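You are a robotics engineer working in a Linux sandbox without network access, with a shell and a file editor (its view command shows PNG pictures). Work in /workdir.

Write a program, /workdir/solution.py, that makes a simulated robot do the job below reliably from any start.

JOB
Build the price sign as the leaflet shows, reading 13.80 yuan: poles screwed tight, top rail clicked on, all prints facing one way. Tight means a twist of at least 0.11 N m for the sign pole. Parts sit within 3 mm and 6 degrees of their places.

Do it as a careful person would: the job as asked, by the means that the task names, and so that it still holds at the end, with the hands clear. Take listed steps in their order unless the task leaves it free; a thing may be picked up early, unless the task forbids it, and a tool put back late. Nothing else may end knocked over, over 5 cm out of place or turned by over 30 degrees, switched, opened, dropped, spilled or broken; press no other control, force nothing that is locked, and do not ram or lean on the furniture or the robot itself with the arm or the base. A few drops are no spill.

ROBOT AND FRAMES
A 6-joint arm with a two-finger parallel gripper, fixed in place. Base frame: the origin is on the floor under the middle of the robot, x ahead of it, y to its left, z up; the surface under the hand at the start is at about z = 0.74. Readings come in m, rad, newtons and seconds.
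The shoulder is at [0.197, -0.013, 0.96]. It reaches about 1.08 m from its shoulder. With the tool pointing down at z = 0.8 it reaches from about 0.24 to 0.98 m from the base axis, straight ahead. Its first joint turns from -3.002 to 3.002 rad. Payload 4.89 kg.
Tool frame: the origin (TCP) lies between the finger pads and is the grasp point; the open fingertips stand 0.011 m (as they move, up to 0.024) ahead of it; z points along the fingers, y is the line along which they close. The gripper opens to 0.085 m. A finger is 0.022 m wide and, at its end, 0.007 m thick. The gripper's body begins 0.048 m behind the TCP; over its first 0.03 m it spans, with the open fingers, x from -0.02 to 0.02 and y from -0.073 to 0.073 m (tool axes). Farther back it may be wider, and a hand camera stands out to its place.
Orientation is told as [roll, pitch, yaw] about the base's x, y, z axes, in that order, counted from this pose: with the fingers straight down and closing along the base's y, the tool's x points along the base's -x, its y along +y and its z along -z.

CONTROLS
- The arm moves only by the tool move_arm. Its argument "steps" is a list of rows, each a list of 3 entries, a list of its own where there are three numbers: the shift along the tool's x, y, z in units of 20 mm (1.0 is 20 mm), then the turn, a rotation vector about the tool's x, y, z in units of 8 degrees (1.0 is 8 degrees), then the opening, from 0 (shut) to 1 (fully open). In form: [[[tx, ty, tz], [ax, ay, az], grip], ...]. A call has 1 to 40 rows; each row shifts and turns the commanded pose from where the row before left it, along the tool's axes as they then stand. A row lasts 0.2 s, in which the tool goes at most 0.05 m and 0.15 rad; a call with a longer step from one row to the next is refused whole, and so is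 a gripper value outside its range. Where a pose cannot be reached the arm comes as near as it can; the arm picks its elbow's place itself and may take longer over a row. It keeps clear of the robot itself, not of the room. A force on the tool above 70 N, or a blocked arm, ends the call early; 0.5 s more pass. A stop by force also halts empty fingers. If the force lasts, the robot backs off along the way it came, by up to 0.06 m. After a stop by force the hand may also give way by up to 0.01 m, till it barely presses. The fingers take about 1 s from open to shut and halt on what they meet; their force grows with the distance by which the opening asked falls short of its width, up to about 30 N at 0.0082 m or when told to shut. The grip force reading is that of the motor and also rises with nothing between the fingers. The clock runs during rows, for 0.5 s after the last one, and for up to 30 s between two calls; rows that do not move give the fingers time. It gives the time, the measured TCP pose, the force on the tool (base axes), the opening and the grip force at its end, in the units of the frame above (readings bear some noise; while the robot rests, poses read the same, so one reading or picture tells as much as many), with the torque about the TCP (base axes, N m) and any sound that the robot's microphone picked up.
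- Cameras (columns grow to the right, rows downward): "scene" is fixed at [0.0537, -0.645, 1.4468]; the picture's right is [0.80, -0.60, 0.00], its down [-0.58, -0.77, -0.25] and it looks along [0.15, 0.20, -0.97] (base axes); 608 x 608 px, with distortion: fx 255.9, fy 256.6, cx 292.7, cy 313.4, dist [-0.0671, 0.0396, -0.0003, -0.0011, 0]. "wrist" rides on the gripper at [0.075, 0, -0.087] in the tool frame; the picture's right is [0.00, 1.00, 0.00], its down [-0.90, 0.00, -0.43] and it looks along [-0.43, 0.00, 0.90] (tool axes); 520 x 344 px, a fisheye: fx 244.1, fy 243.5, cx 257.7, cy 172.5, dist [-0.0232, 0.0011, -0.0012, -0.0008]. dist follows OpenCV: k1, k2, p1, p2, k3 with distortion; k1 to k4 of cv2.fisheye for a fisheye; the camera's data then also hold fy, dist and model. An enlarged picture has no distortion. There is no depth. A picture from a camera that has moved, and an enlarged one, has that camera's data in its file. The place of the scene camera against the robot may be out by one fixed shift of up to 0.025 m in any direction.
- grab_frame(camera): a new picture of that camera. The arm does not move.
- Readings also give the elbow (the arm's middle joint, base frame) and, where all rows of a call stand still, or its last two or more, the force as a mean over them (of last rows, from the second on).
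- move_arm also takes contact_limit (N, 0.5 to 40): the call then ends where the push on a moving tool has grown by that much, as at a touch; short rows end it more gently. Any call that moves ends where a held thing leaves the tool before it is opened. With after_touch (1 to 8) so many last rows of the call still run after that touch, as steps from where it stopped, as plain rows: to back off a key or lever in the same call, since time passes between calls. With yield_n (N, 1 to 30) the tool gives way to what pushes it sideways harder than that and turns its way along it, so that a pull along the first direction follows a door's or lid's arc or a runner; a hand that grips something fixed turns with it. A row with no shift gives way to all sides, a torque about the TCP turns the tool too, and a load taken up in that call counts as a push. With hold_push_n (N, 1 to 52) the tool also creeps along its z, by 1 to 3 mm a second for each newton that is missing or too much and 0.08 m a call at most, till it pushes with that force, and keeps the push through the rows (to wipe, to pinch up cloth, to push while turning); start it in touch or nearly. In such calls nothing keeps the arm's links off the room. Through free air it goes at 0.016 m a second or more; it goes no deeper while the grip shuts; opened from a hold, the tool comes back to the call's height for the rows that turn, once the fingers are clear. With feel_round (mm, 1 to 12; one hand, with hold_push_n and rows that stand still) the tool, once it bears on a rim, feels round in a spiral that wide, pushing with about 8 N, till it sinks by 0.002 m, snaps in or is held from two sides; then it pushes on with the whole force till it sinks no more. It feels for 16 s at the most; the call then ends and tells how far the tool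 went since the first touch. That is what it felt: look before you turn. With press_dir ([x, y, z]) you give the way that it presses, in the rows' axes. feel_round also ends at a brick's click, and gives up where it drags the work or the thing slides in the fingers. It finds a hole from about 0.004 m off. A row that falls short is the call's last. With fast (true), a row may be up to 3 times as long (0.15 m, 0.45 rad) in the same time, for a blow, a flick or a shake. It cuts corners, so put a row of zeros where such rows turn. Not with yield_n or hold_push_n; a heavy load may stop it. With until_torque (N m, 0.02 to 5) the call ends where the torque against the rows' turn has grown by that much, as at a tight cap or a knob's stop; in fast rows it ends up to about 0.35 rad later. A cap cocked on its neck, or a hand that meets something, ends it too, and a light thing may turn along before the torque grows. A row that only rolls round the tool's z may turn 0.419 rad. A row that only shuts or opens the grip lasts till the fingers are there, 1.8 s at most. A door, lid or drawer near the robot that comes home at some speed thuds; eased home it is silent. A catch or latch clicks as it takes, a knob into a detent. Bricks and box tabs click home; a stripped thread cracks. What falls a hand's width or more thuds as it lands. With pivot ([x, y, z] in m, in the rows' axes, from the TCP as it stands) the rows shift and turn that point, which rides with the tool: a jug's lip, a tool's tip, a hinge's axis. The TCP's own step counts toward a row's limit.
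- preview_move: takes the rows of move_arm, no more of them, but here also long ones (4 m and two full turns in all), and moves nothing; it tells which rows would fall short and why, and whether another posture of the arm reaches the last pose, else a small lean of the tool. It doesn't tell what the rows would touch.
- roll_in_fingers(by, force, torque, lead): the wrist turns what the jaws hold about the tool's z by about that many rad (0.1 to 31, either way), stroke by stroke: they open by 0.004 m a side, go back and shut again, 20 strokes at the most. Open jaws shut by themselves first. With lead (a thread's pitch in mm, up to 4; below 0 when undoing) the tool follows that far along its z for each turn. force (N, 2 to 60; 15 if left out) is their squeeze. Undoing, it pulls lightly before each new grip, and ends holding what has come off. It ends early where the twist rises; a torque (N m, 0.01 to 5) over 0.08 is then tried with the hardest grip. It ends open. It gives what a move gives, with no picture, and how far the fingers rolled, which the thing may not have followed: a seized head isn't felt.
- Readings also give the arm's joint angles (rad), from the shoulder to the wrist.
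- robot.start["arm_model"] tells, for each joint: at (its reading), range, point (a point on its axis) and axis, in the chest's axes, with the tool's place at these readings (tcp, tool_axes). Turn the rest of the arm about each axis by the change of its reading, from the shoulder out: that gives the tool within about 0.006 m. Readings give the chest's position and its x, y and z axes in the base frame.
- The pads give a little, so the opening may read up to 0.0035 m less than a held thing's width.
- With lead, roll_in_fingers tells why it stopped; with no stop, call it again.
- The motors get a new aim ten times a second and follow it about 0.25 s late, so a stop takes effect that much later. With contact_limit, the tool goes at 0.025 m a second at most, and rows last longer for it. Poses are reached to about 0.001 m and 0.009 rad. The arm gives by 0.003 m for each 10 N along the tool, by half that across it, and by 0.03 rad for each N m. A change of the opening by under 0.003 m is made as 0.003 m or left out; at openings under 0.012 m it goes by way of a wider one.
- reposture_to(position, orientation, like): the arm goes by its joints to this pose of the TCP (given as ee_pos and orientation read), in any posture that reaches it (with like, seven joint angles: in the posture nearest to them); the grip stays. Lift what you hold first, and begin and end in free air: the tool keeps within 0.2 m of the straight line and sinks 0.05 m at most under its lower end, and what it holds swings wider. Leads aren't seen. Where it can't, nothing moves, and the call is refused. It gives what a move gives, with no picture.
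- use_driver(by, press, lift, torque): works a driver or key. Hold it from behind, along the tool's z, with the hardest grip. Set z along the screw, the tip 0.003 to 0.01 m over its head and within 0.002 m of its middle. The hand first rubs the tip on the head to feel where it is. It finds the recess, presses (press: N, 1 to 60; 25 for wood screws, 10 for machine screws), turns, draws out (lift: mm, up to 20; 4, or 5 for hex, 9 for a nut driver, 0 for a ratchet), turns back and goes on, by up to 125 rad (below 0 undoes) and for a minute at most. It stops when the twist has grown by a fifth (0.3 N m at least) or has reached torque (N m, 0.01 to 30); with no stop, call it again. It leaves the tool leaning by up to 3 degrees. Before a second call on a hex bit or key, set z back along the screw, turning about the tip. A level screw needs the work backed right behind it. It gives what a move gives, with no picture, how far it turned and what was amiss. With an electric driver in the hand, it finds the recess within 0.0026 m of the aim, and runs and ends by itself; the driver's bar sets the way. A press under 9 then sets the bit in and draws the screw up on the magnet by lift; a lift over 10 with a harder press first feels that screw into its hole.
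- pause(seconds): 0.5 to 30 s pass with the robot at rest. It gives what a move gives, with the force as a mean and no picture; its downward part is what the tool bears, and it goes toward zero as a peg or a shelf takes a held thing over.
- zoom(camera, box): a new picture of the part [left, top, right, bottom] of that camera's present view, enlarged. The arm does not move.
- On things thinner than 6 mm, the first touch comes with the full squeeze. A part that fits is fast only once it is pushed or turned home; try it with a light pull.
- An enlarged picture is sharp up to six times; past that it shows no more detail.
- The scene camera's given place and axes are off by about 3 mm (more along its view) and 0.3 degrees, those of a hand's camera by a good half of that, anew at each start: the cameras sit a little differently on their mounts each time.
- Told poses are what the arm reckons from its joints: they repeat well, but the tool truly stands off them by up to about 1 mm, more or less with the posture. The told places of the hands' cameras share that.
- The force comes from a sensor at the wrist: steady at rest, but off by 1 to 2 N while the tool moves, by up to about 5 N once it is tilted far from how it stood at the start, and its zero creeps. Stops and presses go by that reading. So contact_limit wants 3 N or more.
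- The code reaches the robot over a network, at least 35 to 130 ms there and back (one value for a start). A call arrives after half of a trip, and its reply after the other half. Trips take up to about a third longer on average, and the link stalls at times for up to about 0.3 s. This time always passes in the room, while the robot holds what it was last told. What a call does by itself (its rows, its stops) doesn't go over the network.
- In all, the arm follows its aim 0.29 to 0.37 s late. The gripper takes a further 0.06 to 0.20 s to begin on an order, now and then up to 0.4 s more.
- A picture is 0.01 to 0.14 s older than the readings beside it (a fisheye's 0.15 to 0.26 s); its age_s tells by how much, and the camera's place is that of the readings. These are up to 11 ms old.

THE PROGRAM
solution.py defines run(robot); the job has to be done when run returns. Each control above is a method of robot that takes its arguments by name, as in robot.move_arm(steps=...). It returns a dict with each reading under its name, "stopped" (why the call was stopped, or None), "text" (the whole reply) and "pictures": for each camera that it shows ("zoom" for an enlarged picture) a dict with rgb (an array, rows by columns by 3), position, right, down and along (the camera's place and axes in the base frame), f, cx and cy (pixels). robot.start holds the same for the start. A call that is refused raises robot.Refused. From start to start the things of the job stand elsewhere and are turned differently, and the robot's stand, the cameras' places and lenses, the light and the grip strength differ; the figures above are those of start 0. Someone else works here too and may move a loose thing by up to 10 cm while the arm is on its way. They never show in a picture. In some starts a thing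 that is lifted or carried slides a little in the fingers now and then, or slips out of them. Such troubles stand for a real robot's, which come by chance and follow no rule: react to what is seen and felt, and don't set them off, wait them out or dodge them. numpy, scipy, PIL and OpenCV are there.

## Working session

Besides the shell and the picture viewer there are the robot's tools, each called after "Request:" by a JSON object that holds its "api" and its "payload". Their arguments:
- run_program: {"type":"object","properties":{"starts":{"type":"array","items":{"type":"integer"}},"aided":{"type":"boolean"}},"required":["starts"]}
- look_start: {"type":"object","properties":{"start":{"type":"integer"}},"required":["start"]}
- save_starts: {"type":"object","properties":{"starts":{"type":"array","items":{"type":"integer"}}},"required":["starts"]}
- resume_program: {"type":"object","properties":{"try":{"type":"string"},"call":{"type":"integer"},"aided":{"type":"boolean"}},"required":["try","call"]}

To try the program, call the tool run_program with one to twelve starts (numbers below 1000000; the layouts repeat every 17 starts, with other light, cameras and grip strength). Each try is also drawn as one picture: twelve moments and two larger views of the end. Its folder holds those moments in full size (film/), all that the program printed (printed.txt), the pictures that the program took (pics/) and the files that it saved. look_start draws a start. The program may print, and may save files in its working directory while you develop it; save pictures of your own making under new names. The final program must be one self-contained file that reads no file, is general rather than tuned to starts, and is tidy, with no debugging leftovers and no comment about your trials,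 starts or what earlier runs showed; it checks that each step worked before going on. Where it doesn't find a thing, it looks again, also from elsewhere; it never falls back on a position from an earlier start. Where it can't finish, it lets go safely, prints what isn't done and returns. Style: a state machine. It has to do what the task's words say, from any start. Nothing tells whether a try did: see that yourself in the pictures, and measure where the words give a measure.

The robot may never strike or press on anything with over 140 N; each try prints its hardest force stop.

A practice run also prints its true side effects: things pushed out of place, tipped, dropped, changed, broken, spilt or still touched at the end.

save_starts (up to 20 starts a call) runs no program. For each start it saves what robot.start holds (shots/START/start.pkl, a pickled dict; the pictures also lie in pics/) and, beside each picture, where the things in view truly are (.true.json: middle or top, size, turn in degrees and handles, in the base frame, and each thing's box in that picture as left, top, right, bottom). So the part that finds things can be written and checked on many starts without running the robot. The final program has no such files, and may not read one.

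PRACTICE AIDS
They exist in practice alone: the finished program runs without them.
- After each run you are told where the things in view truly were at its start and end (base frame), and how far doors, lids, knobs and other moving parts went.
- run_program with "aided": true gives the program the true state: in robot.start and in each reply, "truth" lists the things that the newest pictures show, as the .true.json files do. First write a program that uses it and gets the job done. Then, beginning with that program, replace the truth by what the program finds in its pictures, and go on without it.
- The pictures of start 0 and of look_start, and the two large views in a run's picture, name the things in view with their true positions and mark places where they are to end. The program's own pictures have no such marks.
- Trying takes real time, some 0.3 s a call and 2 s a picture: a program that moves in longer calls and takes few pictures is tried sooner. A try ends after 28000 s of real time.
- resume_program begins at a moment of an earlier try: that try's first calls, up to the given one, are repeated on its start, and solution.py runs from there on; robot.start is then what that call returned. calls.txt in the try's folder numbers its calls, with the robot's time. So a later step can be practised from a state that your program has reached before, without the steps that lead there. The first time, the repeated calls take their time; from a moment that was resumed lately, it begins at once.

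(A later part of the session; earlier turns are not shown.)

```bash
cd /workdir; cat src/a_geom.py src/b_shapes.py src/c_parts.py
```

```text
import collections
import enum
import functools
import heapq
import itertools
import math
import re

import cv2
import numpy as np
from scipy.spatial import cKDTree
from scipy.spatial.transform import Rotation

MM = 1e-3
DEG = math.pi / 180
EX, EY, EZ = np.eye(3)
DOWN = np.diag([-1.0, 1.0, -1.0])


# ---------------------------------------------------------------- geometry

def unit(v):
    v = np.asarray(v, float)
    return v / max(np.linalg.norm(v), 1e-12)


def turn(v):
    return cv2.Rodrigues(np.asarray(v, float))[0]


def turn_vector(R):
    return Rotation.from_matrix(R).as_rotvec()


def pose(R=None, p=(0, 0, 0)):
    T = np.eye(4)
    if R is not None:
        T[:3, :3] = R
    T[:3, 3] = p
    return T


def flat(x, y, z, yaw):
    return pose(turn(EZ * yaw), (x, y, z))


def inv(T):
    return pose(T[:3, :3].T, -T[:3, :3].T @ T[:3, 3])


def apply(T, pts):
    return np.asarray(pts, float) @ T[:3, :3].T + T[:3, 3]


def shifted(T, d):
    return pose(T[:3, :3], T[:3, 3] + d)


def axes(z, y):
    """Rotation whose z axis is z and whose y axis is as near to y as can be."""
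    z = unit(z)
    x = unit(np.cross(y, z))
    return np.column_stack([x, np.cross(z, x), z])


def heading(v):
    return math.atan2(v[1], v[0])


def level(a):
    return np.array([math.cos(a), math.sin(a), 0.0])


def wrap(a):
    return (a + math.pi) % (2 * math.pi) - math.pi


def apart(A, B):
    """Distance and angle between two poses."""
    c = (np.trace(A[:3, :3].T @ B[:3, :3]) - 1) / 2
    return float(np.linalg.norm(A[:3, 3] - B[:3, 3])), math.acos(min(1.0, max(-1.0, c)))


def between(A, B, s):
    R = A[:3, :3] @ turn(s * turn_vector(A[:3, :3].T @ B[:3, :3]))
    return pose(R, A[:3, 3] + s * (B[:3, 3] - A[:3, 3]))


class Kinematics:
    """Closed-form kinematics of the arm, elbow up, with the lengths taken from its model."""

    def __init__(self, start):
        model = start["arm_model"]
        pts = np.array(model["point"])
        ax = np.array(model["axis"])
        self.origin = np.array(start["chest position"]) + pts[0]
        left = ax[1]

        def span(a, b):
            d = b - a
            return float(np.linalg.norm(d - left * (d @ left)))

        self.upper = span(pts[1], pts[3])
        self.fore = span(pts[3], pts[4])
        self.side = float((pts[5] - pts[0]) @ left)
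        self.knuckle = float((pts[5] - pts[6]) @ ax[5])
        self.hand = float((np.array(model["tcp"]) - pts[5]) @ ax[6])
        self.limits = np.array(model["range"])[[0, 1, 3, 4, 5, 6]]

    def joints(self, T):
        """Joint angles for a tool pose, or None when it is out of reach."""
        z = T[:3, 2]
        w = T[:3, 3] - self.hand * z - self.origin
        r = math.hypot(w[0], w[1])
        if r <= self.side:
            return None
        q0 = wrap(heading(w) - math.asin(self.side / r))
        ahead, left = level(q0), level(q0 + math.pi / 2)
        za, zl = z @ ahead, z @ left
        pitch = math.atan2(-za, -z[2])
        q4 = math.acos(min(1.0, max(-1.0, zl)))
        link = ahead * math.cos(pitch) - EZ * math.sin(pitch)
        e = w - self.knuckle * link
        a, h = e @ ahead, e[2]
        c = (a * a + h * h - self.upper ** 2 - self.fore ** 2) / (2 * self.upper * self.fore)
        if abs(c) > 1:
            return None
        q2 = math.acos(c)
        q1 = math.atan2(a, h) - math.atan2(self.fore * math.sin(q2), self.upper + self.fore * c)
        q5 = math.atan2(link @ T[:3, 1], -link @ T[:3, 0])
        return np.array([q0, q1, q2, q1 + q2 - pitch, q4, q5])

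    def chain(self, q):
        """Elbow, the three wrist points and the tool pose at these joint angles."""
        ahead, left = level(q[0]), level(q[0] + math.pi / 2)
        elbow = self.origin + self.upper * (ahead * math.sin(q[1]) + EZ * math.cos(q[1]))
        first = elbow + self.fore * (ahead * math.sin(q[1] + q[2]) + EZ * math.cos(q[1] + q[2]))
        second = first + self.side * left
        pitch = q[1] + q[2] - q[3]
        link = ahead * math.cos(pitch) - EZ * math.sin(pitch)
        third = second + self.knuckle * link
        z = left * math.cos(q[4]) - (ahead * math.sin(pitch) + EZ * math.cos(pitch)) * math.sin(q[4])
        across = np.cross(link, z)
        x = -link * math.cos(q[5]) + across * math.sin(q[5])
        R = np.column_stack([x, np.cross(z, x), z])
        return elbow, first, second, third, pose(R, third + self.hand * z)

    def tool(self, q):
        return self.chain(q)[4]


# ---------------------------------------------------------------- shapes

def box_corners(lo, hi):
    pick = np.array(list(itertools.product((False, True), repeat=3)))
    return np.where(pick, np.asarray(hi)[..., None, :], np.asarray(lo)[..., None, :]).reshape(-1, 3)


class Shape:
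    """A part made of boxes and upright rods (given in mm), with sample points along its edges.

    box: (x0, x1, y0, y1, z0, z1, bevel); rod: (x, y, radius, z0, z1, bevel); ring: (x, y, radius, z);
    plate: (outline in x and z, half thickness). Edges below the height dim are lost in shadow.
    """

    def __init__(self, colour, boxes=(), rods=(), rings=(), plate=None, step=3.0, dim=-1.0):
        self.colour, self.dim = colour, dim * MM
        self.step = step * MM
        self.boxes = np.array(boxes, float).reshape(-1, 7) * MM
        self.rods = np.array(rods, float).reshape(-1, 6) * MM
        self.rings = np.array(rings, float).reshape(-1, 4) * MM
        self.plate = None if plate is None else (np.array(plate[0], float) * MM, plate[1] * MM)
        self.lo, self.hi = self.boxes[:, 0:6:2], self.boxes[:, 1:6:2]
        self.samples = self._sample_edges()
        self.low, self.high = self.samples[0].min(0), self.samples[0].max(0)
        self.middle = (self.low + self.high) / 2
        self.radius = float(np.linalg.norm(self.high - self.low)) / 2

    def _spread(self, a, b):
        n = max(1, int(round(abs(b - a) / self.step + 0.21)))
        return a + (b - a) * (np.arange(n) + 0.5) / n

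    def corners(self):
        return box_corners(self.low, self.high)

    def skin(self):
        """Points all over the surface, about two steps apart."""
        out = [self.samples[0]]
        for lo, hi in zip(self.lo, self.hi):
            for k in range(3):
                for face in (lo[k], hi[k]):
                    grid = [[face] if i == k else self._spread(lo[i], hi[i])[::2] for i in range(3)]
                    out.append(np.stack(np.meshgrid(*grid), -1).reshape(-1, 3))
        for x, y, r, z0, z1, _ in self.rods:
            a, z = np.meshgrid(np.arange(12) * math.pi / 6, self._spread(z0, z1))
            out.append(np.stack([x + r * np.cos(a), y + r * np.sin(a), z], -1).reshape(-1, 3))
        if self.plate is not None:
            outline, mid = self.plate[0], self.plate[0].mean(0)
            out += [np.insert(mid + k * (outline - mid), 1, 0, axis=1) for k in (0.2, 0.45, 0.7)]
        pts = np.vstack(out)
        return pts[np.unique(np.round(pts / self.step).astype(int), axis=0, return_index=True)[1]]

    def blocks(self):
        """Lower and upper corners of boxes that together enclose the shape."""
        lo = [self.lo] + [[(x - r, y - r, z0)] for x, y, r, z0, _, _ in self.rods]
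        hi = [self.hi] + [[(x + r, y + r, z1)] for x, y, r, _, z1, _ in self.rods]
        if self.plate is not None:
            lo.append([np.insert(self.plate[0].min(0), 1, -self.plate[1])])
            hi.append([np.insert(self.plate[0].max(0), 1, self.plate[1])])
        return np.vstack(lo), np.vstack(hi)

    def hulls(self):
        """Corner points of the convex pieces, and where in that list each piece ends."""
        pieces = [box_corners(lo, hi) for lo, hi in zip(self.lo, self.hi)]
        a = np.arange(24) * math.pi / 6
        for x, y, r, z0, z1, _ in self.rods:
            pieces.append(np.column_stack([x + r * np.cos(a), y + r * np.sin(a), np.repeat((z0, z1), 12)]))
        if self.plate is not None:
            outline, half = self.plate
            smooth = (outline + np.roll(outline, 1, 0)) / 2
            pieces.append(np.vstack([np.insert(smooth, 1, y, axis=1) for y in (-half, half)]))
        return np.vstack(pieces), np.cumsum([len(p) for p in pieces])[:-1]

    def _sample_edges(self):
        """Points, tangents, outward directions and bevels."""
        out = []
        for lo, hi, bevel in zip(self.lo, self.hi, self.boxes[:, 6]):
            for k in range(3):
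                i, j = (k + 1) % 3, (k + 2) % 3
                for si in (-1, 1):
                    for sj in (-1, 1):
                        for s in self._spread(lo[k], hi[k]):
                            p, n = np.zeros(3), np.zeros(3)
                            p[k], p[i], p[j] = s, (hi if si > 0 else lo)[i], (hi if sj > 0 else lo)[j]
                            n[i], n[j] = si, sj
                            out.append([*p, *np.eye(3)[k], *n, bevel])
        circles = [(x, y, r, z, side, bevel) for x, y, r, z0, z1, bevel in self.rods
                   for z, side in ((z0, -1), (z1, 1))]
        circles += [(x, y, r, z, 0, -1.0) for x, y, r, z in self.rings]
        for x, y, r, z, side, bevel in circles:
            n = 20 if r > 6 * MM else 12
            for a in np.arange(n) * 2 * math.pi / n:
                c, s = math.cos(a), math.sin(a)
                out.append([x + r * c, y + r * s, z, -s, c, 0, c, s, side, bevel])
        if self.plate is not None:
            outline, half = self.plate
            for a, b in zip(outline, np.roll(outline, -1, 0)):
                t = unit(b - a)
                for side in (-1, 1):
                    for s in (0.2, 0.4, 0.6, 0.8):
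                        p = a + s * (b - a)
                        out.append([p[0], side * half, p[1], t[0], 0, t[1], t[1], side, -t[0], 0])
                out += [[a[0], s * half, a[1], *EY, t[1], 0, -t[0], 0] for s in (-0.4, 0, 0.4)]
        out = np.array(out)
        return out[:, :3], out[:, 3:6], out[:, 6:9], out[:, 9]

    def edges(self, eye):
        """Edge samples seen from the eye: sharp points, points on the bevels, tangents, and which are rims of holes."""
        p, t, n, bevel = self.samples
        rim = bevel < 0
        r = np.maximum(bevel, 0)[:, None]
        ray = p - eye
        m = np.cross(t, ray)
        m /= np.maximum(np.linalg.norm(m, axis=1, keepdims=True), 1e-9)
        mean = n / np.linalg.norm(n, axis=1, keepdims=True)
        c = np.sum(m * mean, axis=1, keepdims=True)
        soft = p - r * n + r * np.where(np.abs(c) > 0.707, m * np.sign(c), mean)
        more = []
        for x, y, rad, z0, z1, _ in self.rods:
            d = eye[:2] - (x, y)
            dist = math.hypot(*d)
            if dist > rad * 1.05:
                zs = self._spread(z0, z1)
                for side in (-1, 1):
                    a = heading(d) + side * math.acos(rad / dist)
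                    more += [(x + rad * math.cos(a), y + rad * math.sin(a), z) for z in zs]
        if more:
            p, soft = np.vstack([p, more]), np.vstack([soft, more])
            t = np.vstack([t, np.tile(EZ, (len(more), 1))])
            rim = np.concatenate([rim, np.zeros(len(more), bool)])
        lit = p[:, 2] > self.dim
        return p[lit], soft[lit], t[lit], rim[lit]

    def cast(self, eye, rays):
        """How far along each ray the shape is first met (inf if never), and the normal there."""
        n = len(rays)
        best, normal = np.full(n, np.inf), np.zeros((n, 3))
        d = np.where(np.abs(rays) < 1e-12, 1e-12, rays)
        index = np.arange(n)

        def offer(t, ok, nrm):
            ok = ok & (t > 0) & (t < best)
            best[ok] = t[ok]
            normal[ok] = np.broadcast_to(nrm, (n, 3))[ok]

        if len(self.boxes):
            a, b = (self.lo - eye)[None] / d[:, None], (self.hi - eye)[None] / d[:, None]
            near = np.minimum(a, b)
            enter, leave = near.max(2), np.maximum(a, b).min(2)
            enter[(enter > leave) | (enter <= 0)] = np.inf
            k = enter.argmin(1)
            face = near[index, k].argmax(1)
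            offer(enter[index, k], np.ones(n, bool), -np.eye(3)[face] * np.sign(d))
        for x, y, r, z0, z1, _ in self.rods:
            o = eye[:2] - (x, y)
            aa, bb = np.sum(d[:, :2] ** 2, 1), d[:, :2] @ o
            root = bb * bb - aa * (o @ o - r * r)
            t = (-bb - np.sqrt(np.maximum(root, 0))) / aa
            z = eye[2] + t * d[:, 2]
            side = np.column_stack([(o + t[:, None] * d[:, :2]) / r, np.zeros(n)])
            offer(t, (root > 0) & (z > z0) & (z < z1), side)
            for zc, s in ((z0, -1), (z1, 1)):
                t = (zc - eye[2]) / d[:, 2]
                offer(t, np.sum((o + t[:, None] * d[:, :2]) ** 2, 1) < r * r, s * EZ)
        if self.plate is not None:
            outline, half = self.plate
            a, b = outline, np.roll(outline, -1, 0)
            t = (math.copysign(half, eye[1]) - eye[1]) / d[:, 1]
            q = (eye + t[:, None] * d)[:, [0, 2]]
            rise = np.where(b[:, 1] == a[:, 1], 1e-12, b[:, 1] - a[:, 1])
            cross = (((a[:, 1] > q[:, 1:]) != (b[:, 1] > q[:, 1:]))
                     & (q[:, :1] < a[:, 0] + (q[:, 1:] - a[:, 1]) * (b[:, 0] - a[:, 0]) / rise))
            offer(t, cross.sum(1) % 2 == 1, math.copysign(1, eye[1]) * EY)
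            along = b - a
            out = np.column_stack([along[:, 1], -along[:, 0]])
            den = d[:, [0, 2]] @ out.T
            t = np.sum((a - eye[[0, 2]]) * out, 1) / np.where(np.abs(den) < 1e-15, 1e-15, den)
            q = eye + t[..., None] * d[:, None]
            s = np.sum((q[..., [0, 2]] - a) * along, 2) / np.sum(along ** 2, 1)
            t = np.where((s >= 0) & (s <= 1) & (np.abs(q[..., 1]) < half) & (t > 0), t, np.inf)
            k = t.argmin(1)
            out /= np.linalg.norm(out, axis=1, keepdims=True)
            offer(t[index, k], np.ones(n, bool), np.column_stack([out[k, 0], np.zeros(n), out[k, 1]]))
        return best, normal


# Every part has x along the sign, its printed side towards -y, and its origin under its middle.
TABLE = 0.74
PRICE = "Y1380"
STUDS = (-70, 70)
SLOTS = (-87.1, -46.1, -5.1, 46.1, 87.1)
POCKETS = [(x, -40) for x in (-81, -27, 27, 81)] + [(x, 40) for x in (-54, 0, 54)]


def frame_shape():
    boxes = [(-122, 122, -14, 14, 0, 15.6, 0.3), (-108, 108, 4.5, 8.6, 15.6, 55.6, 0.8)]
    for s in (-1, 1):
        boxes += [(*sorted((s * 108.1, s * 122)), -7.9, 7.9, 15.6, 75.6, 0.3),
                  (*sorted((s * 102.4, s * 108.1)), -7.4, -4.5, 15.6, 55.6, 0.8),
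                  (*sorted((s * 105.7, s * 108.1)), -4.5, 4.5, 15.6, 55.6, 0.8)]
    for x, web, lip in ((-66.6, 2, 5.1), (-25.6, 2, 5.1), (20.5, 7, 10.1), (66.6, 2, 5.1)):
        boxes += [(x - web, x + web, -4.5, 4.5, 15.6, 55.6, 0.8), (x - lip, x + lip, -7.4, -4.5, 15.6, 55.6, 0.8)]
    return Shape("red", boxes, [(x, 0, 3.5, 75.6, 84, 1.5) for x in (-115, 115)])


def rail_shape():
    boxes = [(-122, 122, -11, 11, 0, 10.8, 0.3), (-106.5, 63, 2.6, 6.1, 10.8, 23.8, 0.8),
             (-106.5, 63, -6.1, -2.6, 10.8, 23.8, 0.8), (-106.5, -102.5, -2.6, 2.6, 10.8, 23.8, 0.8),
             (59, 63, -2.6, 2.6, 10.8, 23.8, 0.8)]
    return Shape("red", boxes, [(92, 0, 9, 10.8, 30.7, 0.3)],
                 [(92, 0, 5.1, 30.7), (-115, 0, 4.1, 10.8), (115, 0, 4.1, 10.8)])


def star_shape():
    a, r = np.arange(24) * math.pi / 12, np.tile((31, 23), 12)
    return Shape("orange", rods=[(0, 0, 4, 0, 36, 0.5)], step=2,
                 plate=(np.column_stack([r * np.cos(a), 57.8 + r * np.sin(a)]), 2))


def stacked(below, above, z):
    """Two shapes as one, the second standing z (mm) higher."""
    heights = {"boxes": (0, 0, 0, 0, z, z, 0), "rods": (0, 0, 0, z, z, 0), "rings": (0, 0, 0, z)}
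    return Shape(below.colour, **{kind: np.vstack([getattr(below, kind) / MM, getattr(above, kind) / MM + lift])
                                  for kind, lift in heights.items()})


def pocket(x, y, long, wide, top):
    return [(x - long - 4, x + long + 4, y + s * (wide + 1.5) - 1.5, y + s * (wide + 1.5) + 1.5, 12, top, 0.8)
            for s in (-1, 1)] + [(x + s * (long + 2) - 2, x + s * (long + 2) + 2, y - wide, y + wide, 12, top, 0.8)
                                 for s in (-1, 1)]


@functools.lru_cache(maxsize=None)
def hand_shape(gap_mm):
    """The gripper with its camera, in tool axes."""
    g, tip = gap_mm / 2, finger_tip(gap_mm * MM) / MM
    steps = [(6.8, g, g + 7, tip - 1.3, tip), (9.3, g, g + 7, tip - 3.8, tip - 1.3),
             (11, g, g + 7, tip - 38, tip - 3.8), (9, g + 7, g + 13, tip - 40, tip - 9),
             (15, g, g + 34, tip - 58, tip - 38), (20, 0.7 * g, max(g + 34, 0.6 * g + 50), tip - 75, tip - 56),
             (20, 0, 0.3 * g + 63, -105, -48)]
    boxes = [(-x, x, *sorted((s * y0, s * y1)), z0, z1, 0) for x, y0, y1, z0, z1 in steps for s in (-1, 1)]
    boxes += [(-38, 38, -38, 38, -150, -78, 0), (-58, -38, -18, 18, -127, -80, 0)]
    return Shape("hand", boxes, step=30)


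def finger_tip(gap):
    """How far the fingertips stand ahead of the TCP at an opening."""
    return math.sqrt(0.0575 ** 2 - (gap / 2 - 0.0055) ** 2) - 0.033


BASE = Shape("grey", [(-105, 105, -45, 45, 0, 12, 2.0)], [(x, 0, 4, 12, 24, 1.7) for x in STUDS], dim=8)
STAND = Shape("grey", [(-105, 105, -45, 45, 0, 12, 2.0)],
              [rod for x in STUDS for rod in ((x, 0, 10.8, 12, 82, 0.3), (x, 0, 4.1, 82, 96, 1.0))], dim=8)
POLE = Shape("grey", rods=[(0, 0, 10.8, 0, 70, 0.3), (0, 0, 4.1, 70, 84, 1.0)], rings=[(0, 0, 10.8, 15)], step=2)
FRAME = frame_shape()
TILE = Shape("yellow", [(-18, 18, -4, 4, 0, 58, 1.0)], step=2)
RAIL = rail_shape()
CLOSED_FRAME = stacked(FRAME, RAIL, 75.6)
CARD = Shape("grey", [(-80, 80, -2, 2, 0, 60, 0.2)])
STAR = star_shape()
TILE_HOLDER = Shape("wood", [(-115, 115, -60, 60, 0, 12, 1.0)]
                    + [b for x, y in POCKETS for b in pocket(x, y, 19.5, 5.5, 28)])
CARD_HOLDER = Shape("wood", [(-135, 135, -45, 45, 0, 12, 1.0)] + pocket(-40, 25, 81.5, 3.5, 24),
                    [(90, -12, 10.5, 12, 32, 0.5), (-100, -23, 3.5, 12, 22, 0.5), (-30, -23, 3.5, 12, 22, 0.5)])
LEAFLET = Shape("paper", [(-212, 212, -99 + 0.5 * z, 99 - 0.18 * z, z, z + 19, 0) for z in range(0, 266, 19)], step=10)
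HAND_CAMERA = (np.array([[0.036, -0.016, -0.135]]), np.array([[0.104, 0.016, -0.08]]))

# What the holders carry: name, shape, place, depth of the pocket.
KITS = {TILE_HOLDER: [("tile", TILE, (x, y, 12), 16) for x, y in POCKETS],
        CARD_HOLDER: [("name card", CARD, (-40, 25, 12), 12), ("starburst", STAR, (90, -12, 12), 20)]}
MOVED = (POLE, FRAME, TILE, RAIL, CARD, STAR)
INVENTORY = [("leaflet", LEAFLET), ("tile holder", TILE_HOLDER), ("card holder", CARD_HOLDER), ("frame", FRAME),
             ("top rail", RAIL), ("base", BASE), ("pole", POLE), ("pole", POLE)]
```

```bash
cd /workdir; cat src/i_scene.py src/j_grasps.py
```

```text
# ---------------------------------------------------------------- the things on the table

class Part(Thing):
    """A named thing: on is the part that carries it, home its place in a holder, legend what is printed on it.

    It is absent while it is in the hand or has to be searched for.
    """

    def __init__(self, name, shape, T, on=None):
        super().__init__(shape, T)
        self.name, self.on = name, on
        self.home, self.legend, self.absent = None, None, False

    @property
    def corners(self):
        return apply(self.T, self.shape.corners)

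    def rides(self, other):
        return self.on is not None and (self.on is other or self.on.rides(other))


class Place:
    """Where a part is set down: a pose in the axes of a carrier, or in the base frame if there is none.

    The part meets the place's rim at entry (mm) above it, and is in once it has sunk to within rest (mm) of it.
    """

    def __init__(self, carrier, offset, entry=0.0, rest=4.0):
        self.carrier, self.offset, self.entry, self.rest = carrier, offset, entry * MM, rest * MM

    @property
    def T(self):
        return self.offset if self.carrier is None else self.carrier.T @ self.offset

    def at(self, T):
        """The same place, for the part at another pose."""
        return Place(self.carrier, self.offset @ inv(self.T) @ T, self.entry / MM, self.rest / MM)


def at(*mm):
    return pose(None, np.multiply(mm, MM))


def trusted(fit):
    return fit.count >= 15 and (fit.share > (0.62 if fit.shape is POLE else 0.55) or fit.firm > 0.6)


def fit_part(part, guess, views, others, shift=5.0, angle=8.0, reach=6.0):
    """Fit a part from a guess that may be off by so many mm and degrees. Plates are known to lie level."""
    tilt = 0.2 if part.shape in (BASE, STAND, TILE_HOLDER, CARD_HOLDER) else angle
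    give = np.array([shift * MM, shift * MM, 0.6 * shift * MM, tilt * DEG, tilt * DEG, angle * DEG])
    return Fit(part.shape, guess, views, give, pose(None, apply(guess, part.shape.middle)), others, reach * MM)


def lowest(shape, T):
    """How far a shape's lowest point is above the table."""
    return float(apply(T, shape.hulls[0])[:, 2].min() - TABLE)


def grounded(shape, T, eye):
    """A pose that was seen from an eye, laid true on the table if it nearly is."""
    up, middle = T[2, :3], apply(T, shape.middle)
    R = T[:3, :3] @ turn(np.cross(unit(np.where(np.abs(up) < 3 * DEG, 0, up)), up))
    U, ray = pose(R, middle - R @ shape.middle), eye - middle
    return shifted(U, -lowest(shape, U) * ray / ray[2]) if lowest(shape, U) < 4 * MM else T


class Scene:
    """Where everything stands, kept up to date by looking."""

    def __init__(self, arm):
        self.arm, self.eyes = arm, Eyes(arm)
        self.parts, self.table = [], None
        self.inside = np.array([arm.kin.origin, arm.pose[:3, 3]])

    def named(self, name):
        return next(part for part in self.parts if part.name == name)

    def others(self, *but):
        return [part for part in self.parts if part not in but and not part.absent]

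    def obstacles(self, *but):
        return Obstacles(self.arm.kin, self.others(*but), self.table.walls)

    def shift(self, part, T):
        """Note a part's new pose; what it carries goes along."""
        for other in self.parts:
            if other.rides(part):
                other.T = T @ inv(part.T) @ other.T
        part.T = T

    def go(self, postures, obstacles=None):
        """Go to the first of the postures to which there is a clear way. False if there is none."""
        arm, obstacles, barred = self.arm, obstacles or self.obstacles(), []
        fresh = (q for q in postures if all(np.abs(q - other)[:4].max() > 0.03 * len(barred) for other in barred))
        for q in itertools.islice(fresh, 20):
            for way in itertools.islice(obstacles.routes(arm.joints, q, max(arm.gap, arm.opening), arm.load), 25):
                legs = arm.blocked(way)
                if not any(leg[0] for leg in legs):
                    arm.travel(way)
                    return True
                if legs[-1][1]:
                    break
            barred.append(q)
        return False

    def bare_spots(self, room, near):
        """Points of the table within easy reach, those with the room asked and close to near first."""
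        tree = self.obstacles().tree
        spots = [p for p in self.table.lattice(0.04) if 0.4 < np.linalg.norm((p - self.arm.kin.origin)[:2]) < 0.82]
        return sorted(spots, key=lambda p: 0.1 * np.linalg.norm(p - near) - min(tree.query(p)[0], self.table.depth(p), room))

    # ---- the first look round

    def glance(self):
        """Rise, and see roughly where the table is."""
        arm, views = self.arm, []
        arm.line(shifted(arm.aim, (TABLE + 0.46 - arm.aim[2, 3]) * EZ), 0.04)
        q = arm.joints
        for roll in sorted((-60 * DEG, 0, 60 * DEG), key=lambda a: abs(a - q[5])):
            arm.travel([np.append(q[:5], roll)])
            views.append(self.eyes.wide())
        self.table = Table(views, self.inside)
        return views

    def overview(self, pitch=0.37, lean=0.0):
        """Pictures of the whole table, from above everything that may stand on it."""
        high = Obstacles(self.arm.kin, [], self.table.walls + [(-EZ, -TABLE - 0.28)])
        ways, views = self.obstacles() if self.parts else high, []
        for centre in self.table.lattice(pitch):
            patch = centre + box_corners((-0.1, -0.1, 0), (0.1, 0.1, 0))
            if self.go(self.eyes.stances(high, patch, 0.52, lean * DEG), ways):
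                views.append(self.eyes.close(centre, 0.29))
        return views

    def discover(self, views):
        """Find all the things in pictures of the table, roughly."""
        self.parts, found = [], []
        for name, shape in INVENTORY:
            guesses = Evidence(views, shape.colour, found, self.table).search(shape, *self.table.extent)
            part, kit = Part(name, shape, np.eye(4)), KITS.get(shape, ())
            if shape is LEAFLET:
                guesses = guesses[:1]
            elif kit:
                tones = {s.colour: Evidence(views, s.colour, found, self.table) for _, s, _, _ in kit}
                guesses = [(U, (filled + np.mean([np.divide(*tones[s.colour].overlap(s, U @ at(*p)))
                                                  for _, s, p, _ in kit])) / 2)
                           for T, filled in guesses for U in (T, flipped(shape, T, EZ))]
            else:
                fits = [(fit_part(part, U, views, found), filled) for T, filled in guesses if filled > 0.15
                        for U in [T] + rivals(shape, T)]
                guesses = [(fit.T, 0.6 * fit.merit + 0.1 * filled) for fit, filled in fits if fit.count > 20]
            part.T, score = max(guesses, key=lambda guess: guess[1], default=(None, 0))
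            if score < 0.3:
                raise Trouble(f"the {name} is not to be seen")
            found.append(part)
            for name, s, p, depth in kit:
                found.append(Part(name, s, part.T @ at(*p), part))
                found[-1].home = Place(part, at(*p), depth, 6)
        self.parts = found

    def calibrate(self, views):
        """Correct the camera's place by pictures of the fingers, then the things' places by the views once more."""
        arm = self.arm
        for spot in self.bare_spots(0.2, arm.aim[:3, 3])[:24:8]:
            if self.go(self.eyes.stances(self.obstacles(), spot[None], 0.2, 25 * DEG)):
                pictures = []
                for gap in (arm.WIDEST, 0.045, 0.012):
                    arm.grip(gap)
                    tip, half = finger_tip(gap), gap / 2 + 0.007
                    pads = box_corners((-0.011, -half, tip - 0.038), (0.011, half, tip))
                    pictures.append(self.eyes.close(apply(arm.aim, pads), 0.005))
                if calibrate(pictures) > 0.6:
                    break
                self.eyes.camera.fix = np.eye(4)
        for part in self.parts:
            if part.on is None and part.shape is not LEAFLET:
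                fit = fit_part(part, part.T, views, self.others(part))
                if trusted(fit):
                    self.shift(part, fit.T)

    # ---- finding one part

    def look(self, parts, leans, margin):
        """Pictures of some parts, one for each lean; the first is taken from the printed side of the last part."""
        pts, obstacles, views = np.vstack([part.corners for part in parts]), self.obstacles(), []
        centre, last = (pts.min(0) + pts.max(0)) / 2, parts[-1]
        size = np.linalg.norm(pts - centre, axis=1).max() + margin
        printed = last.shape in (TILE, CARD, STAR) and abs(last.T[2, 1]) < 0.7 and not last.absent
        for lean in leans:
            side = heading(-last.T[:3, 1]) if printed and not views else None
            aims = np.vstack([last.corners, 2 * centre - last.corners[:1], 2 * centre - last.corners[-1:]])
            for extra in (0, 0.1, 0.25):
                stances = self.eyes.stances(obstacles, aims, 0.17 + 0.9 * size + extra, lean * DEG, views, parts, side)
                if self.go(stances, obstacles):
                    views.append(self.eyes.close(pts, margin))
                    break
            else:
                raise Trouble(f"the {last.name} cannot be looked at")
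        return views

    def guesses(self, part, views, lo, hi, loose):
        """Poses at which the views show something like the part, turned as little as may be from its last one."""
        others = [other for other in self.others(part) if not other.rides(part)]
        found = Evidence(views, part.shape.colour, others, self.table, -3).search(part.shape, lo, hi, loose)
        return [min(lookalikes(part.shape, T), key=lambda U: apart(U, part.T)[1]) for T, filled in found if filled > 0.2]

    def settle(self, part, views):
        """True, with its pose made exact, if the views show the part near where it was believed."""
        others, shape = self.others(part), part.shape
        if part.on is None:
            fit = max((fit_part(part, T, views, others) for T in [part.T] + rivals(shape, part.T)), key=lambda f: f.merit)
        else:
            unmoved, fit = fit_part(part, part.T, views, others, 0.5, 0.5, 2), fit_part(part, part.T, views, others)
            fit = fit if fit.merit + fit.firm > unmoved.merit + unmoved.firm + (0.35 if shape is TILE else 0.12) else unmoved
        if fit.share < 0.7:
            poses = self.guesses(part, views, part.corners.min(0) - 0.03, part.corners.max(0) + 0.03, shape in MOVED)
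            fits = [fit_part(part, U, views, others) for T in poses[:3] for U in [T] + rivals(shape, T)]
            fits += [fit_part(part, part.T @ at(x, 0, 6), views, others, reach=9) for x in (-6, 0, 6) if part.on is not None]
            fit = max([fit] + fits, key=lambda f: f.merit + 0.1 * (f is fit))
        T, thickness = fit.T, (shape.high - shape.low).min()
        taken = any(other.shape is shape and misplaced(shape, other.T, T)[0] < 0.8 * thickness for other in others)
        if not trusted(fit) or taken:
            return False
        if shape in (TILE, CARD):
            legend, T = read(shape, T, views, others)
            if legend and part.legend not in (None, legend):
                return False
            part.legend = part.legend or legend
        if part.on is None and shape in MOVED:
            T = grounded(shape, T, np.mean([view.pose[:3, 3] for view in views], 0))
        self.shift(part, T)
        return True

    def measure(self, part):
        """Look at a part and its carrier from two sides. Gives those of them that are not where they were believed."""
        parts = [part] if part.on is None else [part.on, part]
        views = self.look(parts, (45, 20), 0.02)
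        for thing in parts:
            if not self.settle(thing, views):
                return thing
        for tile in self.parts:
            if tile.shape is TILE and tile.on is parts[0] and tile.legend is None:
                tile.legend, tile.T = read(TILE, tile.T, views, self.others(tile))
        return None

    def locate(self, part):
        """Make a part's pose exact; if it is not where it was believed, look farther and farther round."""
        if not part.absent:
            missing = self.measure(part)
            if missing not in (None, part):
                self.locate(missing)
                missing = self.measure(part)
            if missing is None:
                return
            if part.on is not None and any(other.rides(part) for other in self.parts):
                self.locate(part.on)
                self.measure(part)
                return
        last, part.on = part.T, None
        for attempt in range(3):
            self.shift(part, last)
            part.absent = True
            if attempt == 0:
                views, (lo, hi) = self.look([part], (15, 35, 35), 0.13), part.middle + np.array([[-0.25], [0.25]])
            else:
                views, (lo, hi) = self.overview(0.37, 25 * (attempt - 1)), self.table.extent
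            for T in self.guesses(part, views, lo, hi, part.shape in MOVED)[:3]:
                self.shift(part, T)
                part.absent = False
                if self.measure(part) is None:
                    return
        self.shift(part, last)
        part.absent = True
        raise Trouble(f"the {part.name} was not found")


# ---------------------------------------------------------------- where to take hold

class Grasp:
    """A way to hold a shape: the TCP's pose in the shape's axes. Rough grasps only serve to move it elsewhere."""

    def __init__(self, G, width, cost, rough):
        self.G, self.width, self.cost, self.rough = G, width, cost, rough


def grasp_fan(tip, closing, ahead, width, tilts, cost=0.0, rough=False):
    """Grasps with the fingertips at a point (mm), the fingers leaning from ahead about the closing line."""
    for tilt, side in itertools.product(tilts, (1, -1)):
        z = turn(closing * tilt * DEG) @ ahead
        G = pose(axes(z, side * closing), np.multiply(tip, MM) - z * finger_tip(width * MM))
        yield Grasp(G, width * MM, cost + 0.02 * abs(tilt - tilts[0]), rough)


def camera_low(grasps, dip, cost=0.0):
    """The grasps, preferring those at which the camera's side dips enough for it to see the part's lower end."""
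    return (Grasp(g.G, g.width, cost + 6 * abs(g.G[2, 0] + dip), g.rough) for g in grasps)


def edge_grasps(point, closing, thickness, width):
    """Rough grasps by the edges of a plate that lies on either face, the fingers just clear of the table."""
    for up, tilt, side in itertools.product((EY, -EY), (30, -30, 42, -42, 0), (1, -1)):
        z = turn(closing * tilt * DEG) @ -up
        tip = point + up * (6.5 - thickness / 2) + 5.25 * z - 5.75 * np.sign(tilt) * np.cross(z, closing)
        yield Grasp(pose(axes(z, side * closing), tip * MM - z * finger_tip(width * MM)), width * MM, 3, True)


@functools.lru_cache(maxsize=None)
def grasps_of(shape):
    leans, slants = (0, 15, -15, 30, -30, 45, -45), (45, 35, 55, 25, 65)
    fans = []
    if shape is POLE:
        fans += [grasp_fan((0, 0, 38), EY, -EZ, 21.6, (0,))]
        fans += [grasp_fan((-3, 0, z), EY, -EZ, 21.6, (50, 60, 40, 70, 30), 1 + abs(z - 42) / 10)
                 for z in (42, 32, 52, 62)]
        fans += [grasp_fan((-5, 0, z), EY, EX * -1, 21.6, (0, 20, -20, 40, -40), 3 + abs(z - 36) / 30, True)
                 for z in (36, 24, 48, 12, 60, 4, 68)]
        fans += [grasp_fan(5 * level(a * DEG) + 35 * EZ, EZ, -level(a * DEG), 70, (0,), 6, True) for a in (0, 35, -35)]
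    elif shape is FRAME:
        fans += [grasp_fan((-5.1, 6.55, 30), EY, -EZ, 4.1, leans)]
        fans += [grasp_fan((x, 0.6, 30), EY, -EZ, 16, leans, abs(x) / 25) for x in (20.5, -25.6)]
        fans += [grasp_fan((x, 0.6, 30), EY, -EZ, 16, leans, 3, True) for x in (-66.6, 66.6)]
        for x in (-115, 115):
            fans += [grasp_fan((x, 0, 50), EY, -EZ, 15.8, leans + (60, -60), 5, True)]
            fans += [grasp_fan((x, -2 * s, 67), EX, -EZ, 13.9, np.multiply(slants, -s), 6, True) for s in (-1, 1)]
        fans += [grasp_fan((20.5, 7 * s, 27.8), EZ, s * EY, 55.6, leans[:5], 4, True) for s in (-1, 1)]
    elif shape is TILE:
        fans += [grasp_fan((0, 0, 43), EY, -EZ, 8, leans[:3]), grasp_fan((0, 0, 46), EY, -EZ, 8, leans)]
        fans += [grasp_fan((0, 0, 34), EY, -EZ, 8, (45, -45, 60, -60), 3, True)]
        fans += [edge_grasps((0, 0, z), EX, 8, 36) for z in (36, 22)] + [edge_grasps((0, 0, 29), EZ, 8, 58)]
    elif shape is RAIL:
        fans += [grasp_fan((0, 0, 12), EY, -EZ, 12.2, (0,))]
        fans += [grasp_fan((x, 0, 3), EY, -EZ, 22, leans, 2 + abs(x) / 40, True) for x in (0, -50, 50, -100)]
        fans += [grasp_fan((92, -3 * s, 22), EX, -EZ, 18, np.multiply(slants, -s), 3, True) for s in (-1, 1)]
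        fans += [grasp_fan((x, 6 * s, 11.9), EZ, s * EY, 23.8, leans[:5], 2 + abs(x) / 40, True)
                 for x in (0, -50, 45, -90) for s in (-1, 1)]
    elif shape is CARD:
        fans += [camera_low(grasp_fan((0, 0, 36), EY, -EZ, 4, leans), 0.26)]
        fans += [camera_low(grasp_fan((x, 0, 36), EY, -EZ, 4, np.multiply(slants, np.sign(x))), 0.55, 3) for x in (-45, 45)]
        fans += [edge_grasps((x, 0, 30), EZ, 4, 60) for x in (-40, 0, 40)]
    elif shape is STAR:
        fans += [camera_low(grasp_fan((0, 0, 52), EY, -EZ, 4, leans), 0.55)]
        fans += [edge_grasps((0, 0, 57.8), turn(EY * a * DEG) @ EX, 5.4, 58) for a in (0, 30, -30)]

    def clears_the_part(grasp):
        pts = apply(inv(grasp.G), shape.skin)
        blocks = hand_shape(round(grasp.width / MM) + 6).blocks
        return all(box_distance(pts + back * EZ, *blocks) > 0.5 * MM and
                   box_distance(pts + back * EZ, *HAND_CAMERA) > 4 * MM for back in (0, 0.01, 0.025))

    return [g for g in itertools.chain(*fans) if clears_the_part(g)]


def twins(shape, T):
    """The poses at which a shape stands exactly as it does at T."""
    if shape is POLE and abs(T[2, 2]) < 0.7:
        lying = pose(axes(T[:3, 2], np.cross(T[:3, 2], EZ)), T[:3, 3])
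        return [lying @ flat(0, 0, 0, roll * DEG) for roll in (0, 15, -15, 30, -30)]
    count = {POLE: 16, BASE: 2}.get(shape, 1)
    return [T @ flat(0, 0, 0, k * 2 * math.pi / count) for k in range(count)]


class Hold:
    """A grasp at one pose of the part, with the opening that has room there and what speaks against it."""

    BACK = 0.045

    def __init__(self, obstacles, grasp, T, lift):
        self.grasp, self.T, self.cost = grasp, T, None
        tool = T @ grasp.G
        before = shifted(tool, -self.BACK * tool[:3, 2])
        q = obstacles.posture(tool)
        if q is None or tool[2, 2] > -0.25:
            return
        ways = obstacles.straight(before, tool), obstacles.straight(tool, shifted(tool, lift * EZ))
        if None in ways:
            return
        links = min(obstacles.arm(q) for q in (ways[0][0], q, ways[1][-1]))
        if links < 6 * MM or obstacles.hand(tool, grasp.width) < 0.4 * MM:
            return
        for play in (9, 5, 2.5):
            self.opening = min(Arm.WIDEST, grasp.width + 2 * play * MM)
            room = min(obstacles.hand(between(tool, before, s), self.opening) for s in (0, 0.2, 0.5, 1))
            if room > (2 if play > 5 else 1) * MM:
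                qs = np.array(ways[0] + ways[1])
                slack = min(qs[:, 2].min() - 0.3, (obstacles.kin.limits[5, 1] - np.abs(qs[:, 5])).min())
                self.cost = (1.5 * (1 + tool[2, 2]) + (9 - play) / 4 + rise(room, 4 * MM, 0) + rise(links, 0.025, 0)
                             + rise(slack, 0.4, 0) + 0.1 * abs(q[5]) + 0.5 * abs(q[4] - math.pi / 2))
                return


def holds(obstacles, grasps, poses, lift):
    """For each grasp that can be had at one of the poses, the best hold."""
    best = {}
    for grasp, T in itertools.product(grasps, poses):
        hold = Hold(obstacles, grasp, T, lift)
        if hold.cost is not None and (grasp not in best or hold.cost < best[grasp].cost):
            best[grasp] = hold
    return best


def rests(scene, part, obstacles, goals=()):
    """Places where a part may be set down on its way, to be gripped anew. The card may stand on end in either slot."""
    shape, places, spots = part.shape, [], []
    slots = [(part.home, 0)] if part.home else []
    if shape is CARD:
        slots += itertools.product([part.home, *goals], (90, -90))
    for (home, roll), spin in itertools.product(slots, (0, 180)):
        T = pose(turn(EZ * spin * DEG) @ turn(EY * roll * DEG)) @ pose(p=-shape.middle)
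        places.append(home.at(home.T @ shifted(T, -apply(T, shape.corners)[:, 2].min() * EZ)))
    for spot in scene.bare_spots(shape.radius + 0.06, part.middle):
        if len(spots) < 3 and all(np.linalg.norm(spot - other) > 0.12 for other in spots):
            spots.append(spot)
    rolls = {POLE: (90,), FRAME: (0, 96, -96), RAIL: (0, 90, -90), TILE: (0, 90, -90)}.get(shape, (90, -90))
    for spot, roll, k in itertools.product(spots, rolls, range(8)):
        T = pose(scene.table.T[:3, :3] @ turn(EZ * k * math.pi / 4) @ turn(EX * roll * DEG), spot) @ pose(p=-shape.middle)
        T = shifted(T, -lowest(shape, T) * EZ)
        if obstacles.blocks(T, *shape.blocks, table=False) > 0.02 and scene.table.depth(apply(T, shape.corners)).min() > 0.02:
            places.append(Place(None, T))
    return places


def next_leg(scene, part, goals, here, shunned):
    """The hold to take here and the place and hold to go to: one of the goals, or else the best rest on the way there.

    None if no series of holds leads there.
    """
    obstacles, grasps = scene.obstacles(part), list(dict.fromkeys([*grasps_of(part.shape), *here]))

    def holds_at(place, choice):
        return holds(obstacles, choice, twins(part.shape, place.T), place.entry + 0.03)

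    def best_leg(start, targets):
        legs = [(rest + g.cost + shunned[g] + (start[g].cost if start[g] else 0) + there[g].cost, start[g], place, there[g])
                for rest, place, there in targets for g in start if g in there]
        return min(legs, key=lambda leg: leg[0], default=None)

    stops = None
    targets = [(0.0, goal, holds_at(goal, [g for g in grasps if not g.rough or goal.carrier is None])) for goal in goals]
    for _ in range(3 if here else 0):
        leg = best_leg(here, targets)
        if leg is not None:
            return leg[1:]
        stops = stops or [(place, holds_at(place, grasps)) for place in rests(scene, part, obstacles, goals)]
        onward = [(best_leg(there, targets), place, there) for place, there in stops]
        targets = [(leg[0], place, there) for leg, place, there in onward if leg is not None]
    return None


def drags(obstacles, table, part):
    """Ways to draw a part into the open with the shut fingertips on top of it, best first: the hold and the shift."""
    shape, pts, touches = part.shape, apply(part.T, part.shape.skin), []
    k = (shape.high - shape.low).argmax()
    for aside in (0, 0.3, -0.3):
        aim = part.middle + aside * (shape.high - shape.low)[k] * part.T[:3, k]
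        top = pts[(pts[:, 2] - np.linalg.norm((pts - aim)[:, :2], axis=1)).argmax()]
        fans = (grasp_fan(top / MM, level(a * math.pi / 6), -EZ, 0, (0, 25, -25, 45, -45), 6 * abs(aside)) for a in range(6))
        touches += [Grasp(inv(part.T) @ g.G, 0, g.cost, True) for g in itertools.chain(*fans)]
    here = sorted(holds(obstacles, touches, [part.T], 0.01).values(), key=lambda hold: hold.cost + hold.grasp.cost)

    def gain(way):
        path = [shifted(part.T, s * way + MM * EZ) for s in (0, 0.2, 0.4, 0.7, 1)]
        rooms = [min(obstacles.blocks(T, *shape.blocks, table=False), table.depth(apply(T, shape.corners)).min()) for T in path]
        return rooms[-1] + 0.3 * rooms[1] + 3 * min(min(rooms[1:]) - min(rooms[0], 0), 0)

    for way in sorted((0.05 * level(a * math.pi / 8) for a in range(16)), key=gain, reverse=True)[:6]:
        for hold in here:
            if all(Hold(obstacles, hold.grasp, shifted(part.T, s * way), 0.01).cost is not None for s in (0.3, 0.6, 1)):
                yield hold, way
                break
```

```bash
cd /workdir; cat src/k_hand.py
```

```text
# ---------------------------------------------------------------- taking and placing

class Hand:
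    """Picks parts up and puts them in place, under the eye of the wrist camera.

    While the fingers are among things, way_out is the pose to draw back to and opening the one that has room there.
    """

    LIFT = 0.045

    def __init__(self, scene):
        self.scene, self.arm, self.eyes = scene, scene.arm, scene.eyes
        self.part, self.grasp = None, None
        self.way_out, self.opening = None, Arm.WIDEST

    def come_to(self, T):
        obstacles = self.scene.obstacles()
        q = obstacles.posture(T)
        if q is None or not self.scene.go([q], obstacles):
            raise Trouble("there is no clear way to where the hand should go")

    def approach(self, part, hold):
        """Bring the open fingers round a part, looking once more on the way."""
        arm, G = self.arm, hold.grasp.G
        part.T = hold.T
        arm.grip(hold.opening)
        self.come_to(part.T @ G @ pose(p=-Hold.BACK * EZ))
        view = self.eyes.close(part.corners, 0.012)
        give = np.array([1.2 * MM, 1.2 * MM, 0.5 * MM, DEG, DEG, 1.5 * DEG])
        fit = Fit(part.shape, part.T, [view], give, pose(None, part.middle), self.scene.others(part), 4 * MM)
        if not trusted(fit):
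            raise Trouble(f"the {part.name} is no longer where it was")
        self.scene.shift(part, fit.T)
        self.way_out, self.opening = arm.aim, hold.opening
        arm.move(part.T @ G @ pose(p=-0.03 * EZ))
        if not arm.line(part.T @ G, 0.005, contact_limit=7) and apart(arm.aim, part.T @ G)[0] > 2.5 * MM:
            raise Trouble(f"the fingers met something on the way to the {part.name}")

    def grip(self, part, hold):
        arm = self.arm
        self.approach(part, hold)
        arm.grip(0)
        self.part, self.grasp = part, hold.grasp
        if not self.holding or arm.gap > hold.grasp.width + 3 * MM:
            self.part = None
            raise Trouble(f"the fingers did not close on the {part.name}")
        arm.load = Thing(part.shape, inv(arm.aim) @ part.T)
        part.on, part.absent = None, True

    @property
    def holding(self):
        return self.part is not None and self.arm.gap > max(1.5 * MM, self.grasp.width - 5 * MM)

    def lift(self):
        """Raise the held part, on a slant if something hangs over it."""
        arm, obstacles = self.arm, self.scene.obstacles()

        def room(way):
            tools = [shifted(arm.aim, way * s) for s in np.linspace(0.1, 1, 10)]
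            if obstacles.straight(arm.aim, tools[-1]) is None:
                return -1.0
            return min(min(obstacles.hand(T, arm.gap), obstacles.blocks(T @ arm.load.T, *arm.load.shape.blocks, table=False))
                       for T in tools)

        way = self.LIFT * EZ
        if room(way) < -MM:
            ways = [way] + [way + r * level(k * math.pi / 4) for r in (0.015, 0.035) for k in range(8)]
            way = max(ways, key=lambda w: min(room(w), 3 * MM) - 0.04 * np.linalg.norm(w[:2]))
        self.way_out = shifted(arm.aim, way)
        arm.move(self.way_out, 0.008)
        self.way_out = None

    def inspect(self, more=()):
        """See how the part sits in the fingers; more is a set of points to be had in the same picture."""
        arm, load, others = self.arm, self.arm.load, self.scene.others()
        corners = apply(arm.aim @ load.T, load.shape.corners)

        def fitted(view, slide, swing, give, askew=0.5):
            pads = view.tool @ at(0, 0, 12)
            down = -pads[2, :3] * (1, 0, 1)
            move = pose(turn(EY * swing * DEG), (down * slide[0] + np.cross(down, EY) * slide[1]) * MM)
            give = (give * MM, 0.4 * MM, give * MM, askew * DEG, 2 * give * DEG, askew * DEG)
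            guess, reach = pads @ move @ inv(pads) @ view.tool @ load.T, max(5 * MM, askew * DEG * load.shape.radius)
            return Fit(load.shape, guess, [view], give, pads, others, reach)

        for margin, slides, swings in ((0.015, ((0, 0), (7, 0), (14, 0), (3, 6), (3, -6)), (0, 9, -9, 20, -20)),
                                       (0.05, ((0, 0), (10, 0)), (32, -32, 46, -46, 60, -60, 75, -75, 90, -90))):
            view = self.eyes.close(np.vstack([corners, *more]), margin)
            view.load = []
            fit = fitted(view, (0, 0), 0, 1.5)
            if fit.share < 0.85 or fit.firm < 0.75:
                fits = [fitted(view, slide, swing, 4) for slide in slides for swing in swings]
                fits += [fitted(view, (0, 0), 0, 2, askew) for askew in (3, 6) if not trusted(fit)]
                fit = max([fit] + fits, key=lambda f: (f.merit + f.firm + 0.12 * (f is fit)) * min(1, f.count / 20))
            if trusted(fit):
                load.T = inv(view.tool) @ fit.T
                view.load = [Thing(load.shape, fit.T)]
                return view
        raise Trouble(f"the {self.part.name} is not in the fingers as it should be")

    def tool_for(self, T, up=0.0):
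        return shifted(T, up * EZ) @ inv(self.arm.load.T)

    def peek(self, place, up):
        """The tool pose near the hover from which the camera sees most of the carrier round the place."""
        arm, obstacles, hover, carrier = self.arm, self.scene.obstacles(), self.tool_for(place.T, up), place.carrier
        pts = apply(carrier.T, carrier.shape.samples[0])
        pts = pts[np.linalg.norm(pts - place.T[:3, 3], axis=1) < max(0.05, self.part.shape.radius)]
        best, lens = (-np.inf, hover), self.eyes.lens
        for r, a in [(0, 0)] + list(itertools.product((0.03, 0.055), np.arange(8) * math.pi / 4)):
            tool = shifted(hover, r * level(a + heading(hover[:3, 1])))
            way = obstacles.straight(hover, tool)
            if way and (r == 0 or min(obstacles.room(q, arm.gap, arm.load) for q in way) > 3 * MM):
                eye = tool @ self.eyes.mount
                screens = [Thing(hand_shape(round(arm.gap / MM)), tool), Thing(arm.load.shape, tool @ arm.load.T), carrier]
                seen = ~hidden(eye[:3, 3], pts, screens) & lens.within(lens.pixels(apply(inv(eye), pts)))
                best = max(best, (math.sqrt(seen.mean()) - 2 * r, tool), key=lambda b: b[0])
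        return best[1], pts

    def line_up(self, place):
        """Hold the part over its place, a little aside if it would hide it, and see both in one picture."""
        carrier, up = place.carrier, place.entry + 0.014
        if carrier is None:
            self.arm.move(self.tool_for(place.T, up))
            self.inspect()
            return
        tool, pts = self.peek(place, up)
        self.arm.move(tool)
        view = self.inspect([pts])
        give = np.array([MM, MM, 0.5 * MM, 0.3 * DEG, 0.3 * DEG, 0.5 * DEG])
        fit = Fit(carrier.shape, carrier.T, [view], give, pose(None, carrier.middle), self.scene.others(carrier), 4 * MM)
        if trusted(fit):
            self.scene.shift(carrier, fit.T)
        elif fit.expected > 25:
            raise Trouble(f"the {carrier.name} is no longer where it was")

    def height(self, place):
        return float((self.arm.pose @ self.arm.load.T)[2, 3] - place.T[2, 3])

    def lower(self, place):
        """Let the held part down; where it stays on a rim, press, then feel round. True once it stands on the bottom."""
        arm = self.arm
        for way in ({}, {"feel_round": 3}, None):
            touched = not arm.line(shifted(arm.aim, -(self.height(place) + place.rest) * EZ), 0.002, contact_limit=4)
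            if self.height(place) < place.rest or place.carrier is None or way is None:
                return place.carrier is None or touched and self.height(place) < place.rest
            arm.press(8, **way)

    def seat(self, place):
        """Bring the held part to a place and into it."""
        arm = self.arm
        self.come_to(self.tool_for(place.T, place.entry + 0.03))
        for _ in range(3):
            self.line_up(place)
            slid, swung = apart(inv(arm.load.T), self.grasp.G)
            if slid > 6 * MM or swung > 12 * DEG:
                raise Trouble(f"the {self.part.name} has shifted in the fingers")
            self.way_out = self.tool_for(place.T, place.entry + 0.02)
            arm.move(self.tool_for(place.T, place.entry + 0.012))
            arm.move(self.tool_for(place.T, place.entry + 0.005), 0.004)
            if self.lower(place):
                return
            arm.move(shifted(arm.aim, (place.entry + 0.012 - self.height(place)) * EZ), 0.005)
        raise Trouble(f"the {self.part.name} does not go into its place")

    def drag(self, part, hold, way):
        """Draw a part along a way with the shut fingertips on top of it."""
        arm, tool = self.arm, part.T @ hold.grasp.G
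        arm.grip(0)
        self.come_to(tool @ pose(p=-Hold.BACK * EZ))
        self.way_out, self.opening = arm.aim, 0
        arm.move(shifted(tool, 0.01 * EZ), 0.01)
        arm.line(shifted(tool, -0.004 * EZ), 0.002, contact_limit=4)
        arm.press(6, way)
        part.T, part.on, self.way_out = shifted(part.T, way), None, shifted(self.way_out, way)
        self.withdraw()

    def click(self):
        """Press the held part down, harder and harder. True once it has clicked."""
        for force in (20, 35, 52):
            if not self.arm.clicked:
                self.arm.press(force)
        return self.arm.clicked

    def let_go(self, opening, on=None):
        """Open the fingers and draw them back."""
        arm, part = self.arm, self.part
        part.T, part.on, part.absent = arm.aim @ arm.load.T, on, False
        self.part = arm.load = None
        self.way_out, self.opening = arm.aim @ pose(p=-Hold.BACK * EZ), opening
        self.withdraw()

    def withdraw(self):
        """Get the hand out from among the things, with the part if it holds one."""
        arm, way_out = self.arm, self.way_out
        if self.part is not None and not self.holding:
            part, T = self.part, arm.aim @ arm.load.T
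            part.T = shifted(T, min(0.0, 0.012 - lowest(part.shape, T)) * EZ)
            self.part = arm.load = None
        elif self.part is None and way_out is not None:
            arm.grip(self.opening)
        self.way_out = None
        if way_out is not None:
            arm.move(way_out, 0.01)

    def set_aside(self):
        """Lay the held part down on a bare spot by touch, however it sits in the fingers."""
        arm, part = self.arm, self.part
        obstacles, high = self.scene.obstacles(), 2 * part.shape.radius + 0.03
        tools = (pose(turn(EZ * k * math.pi / 3) @ arm.aim[:3, :3], spot + high * EZ)
                 for spot in self.scene.bare_spots(part.shape.radius + 0.08, arm.aim[:3, 3])[:12] for k in (0, 1, -1, 2, -2, 3))
        ways = (obstacles.straight(T, shifted(T, (0.02 - high) * EZ)) for T in tools)
        if self.scene.go((way[0] for way in ways if way), obstacles):
            high = arm.aim[2, 3] - TABLE
        arm.line(shifted(arm.aim, (0.02 - high) * EZ), 0.005, contact_limit=5)
        self.let_go(min(Arm.WIDEST, arm.gap + 0.02))
        part.absent = True
```

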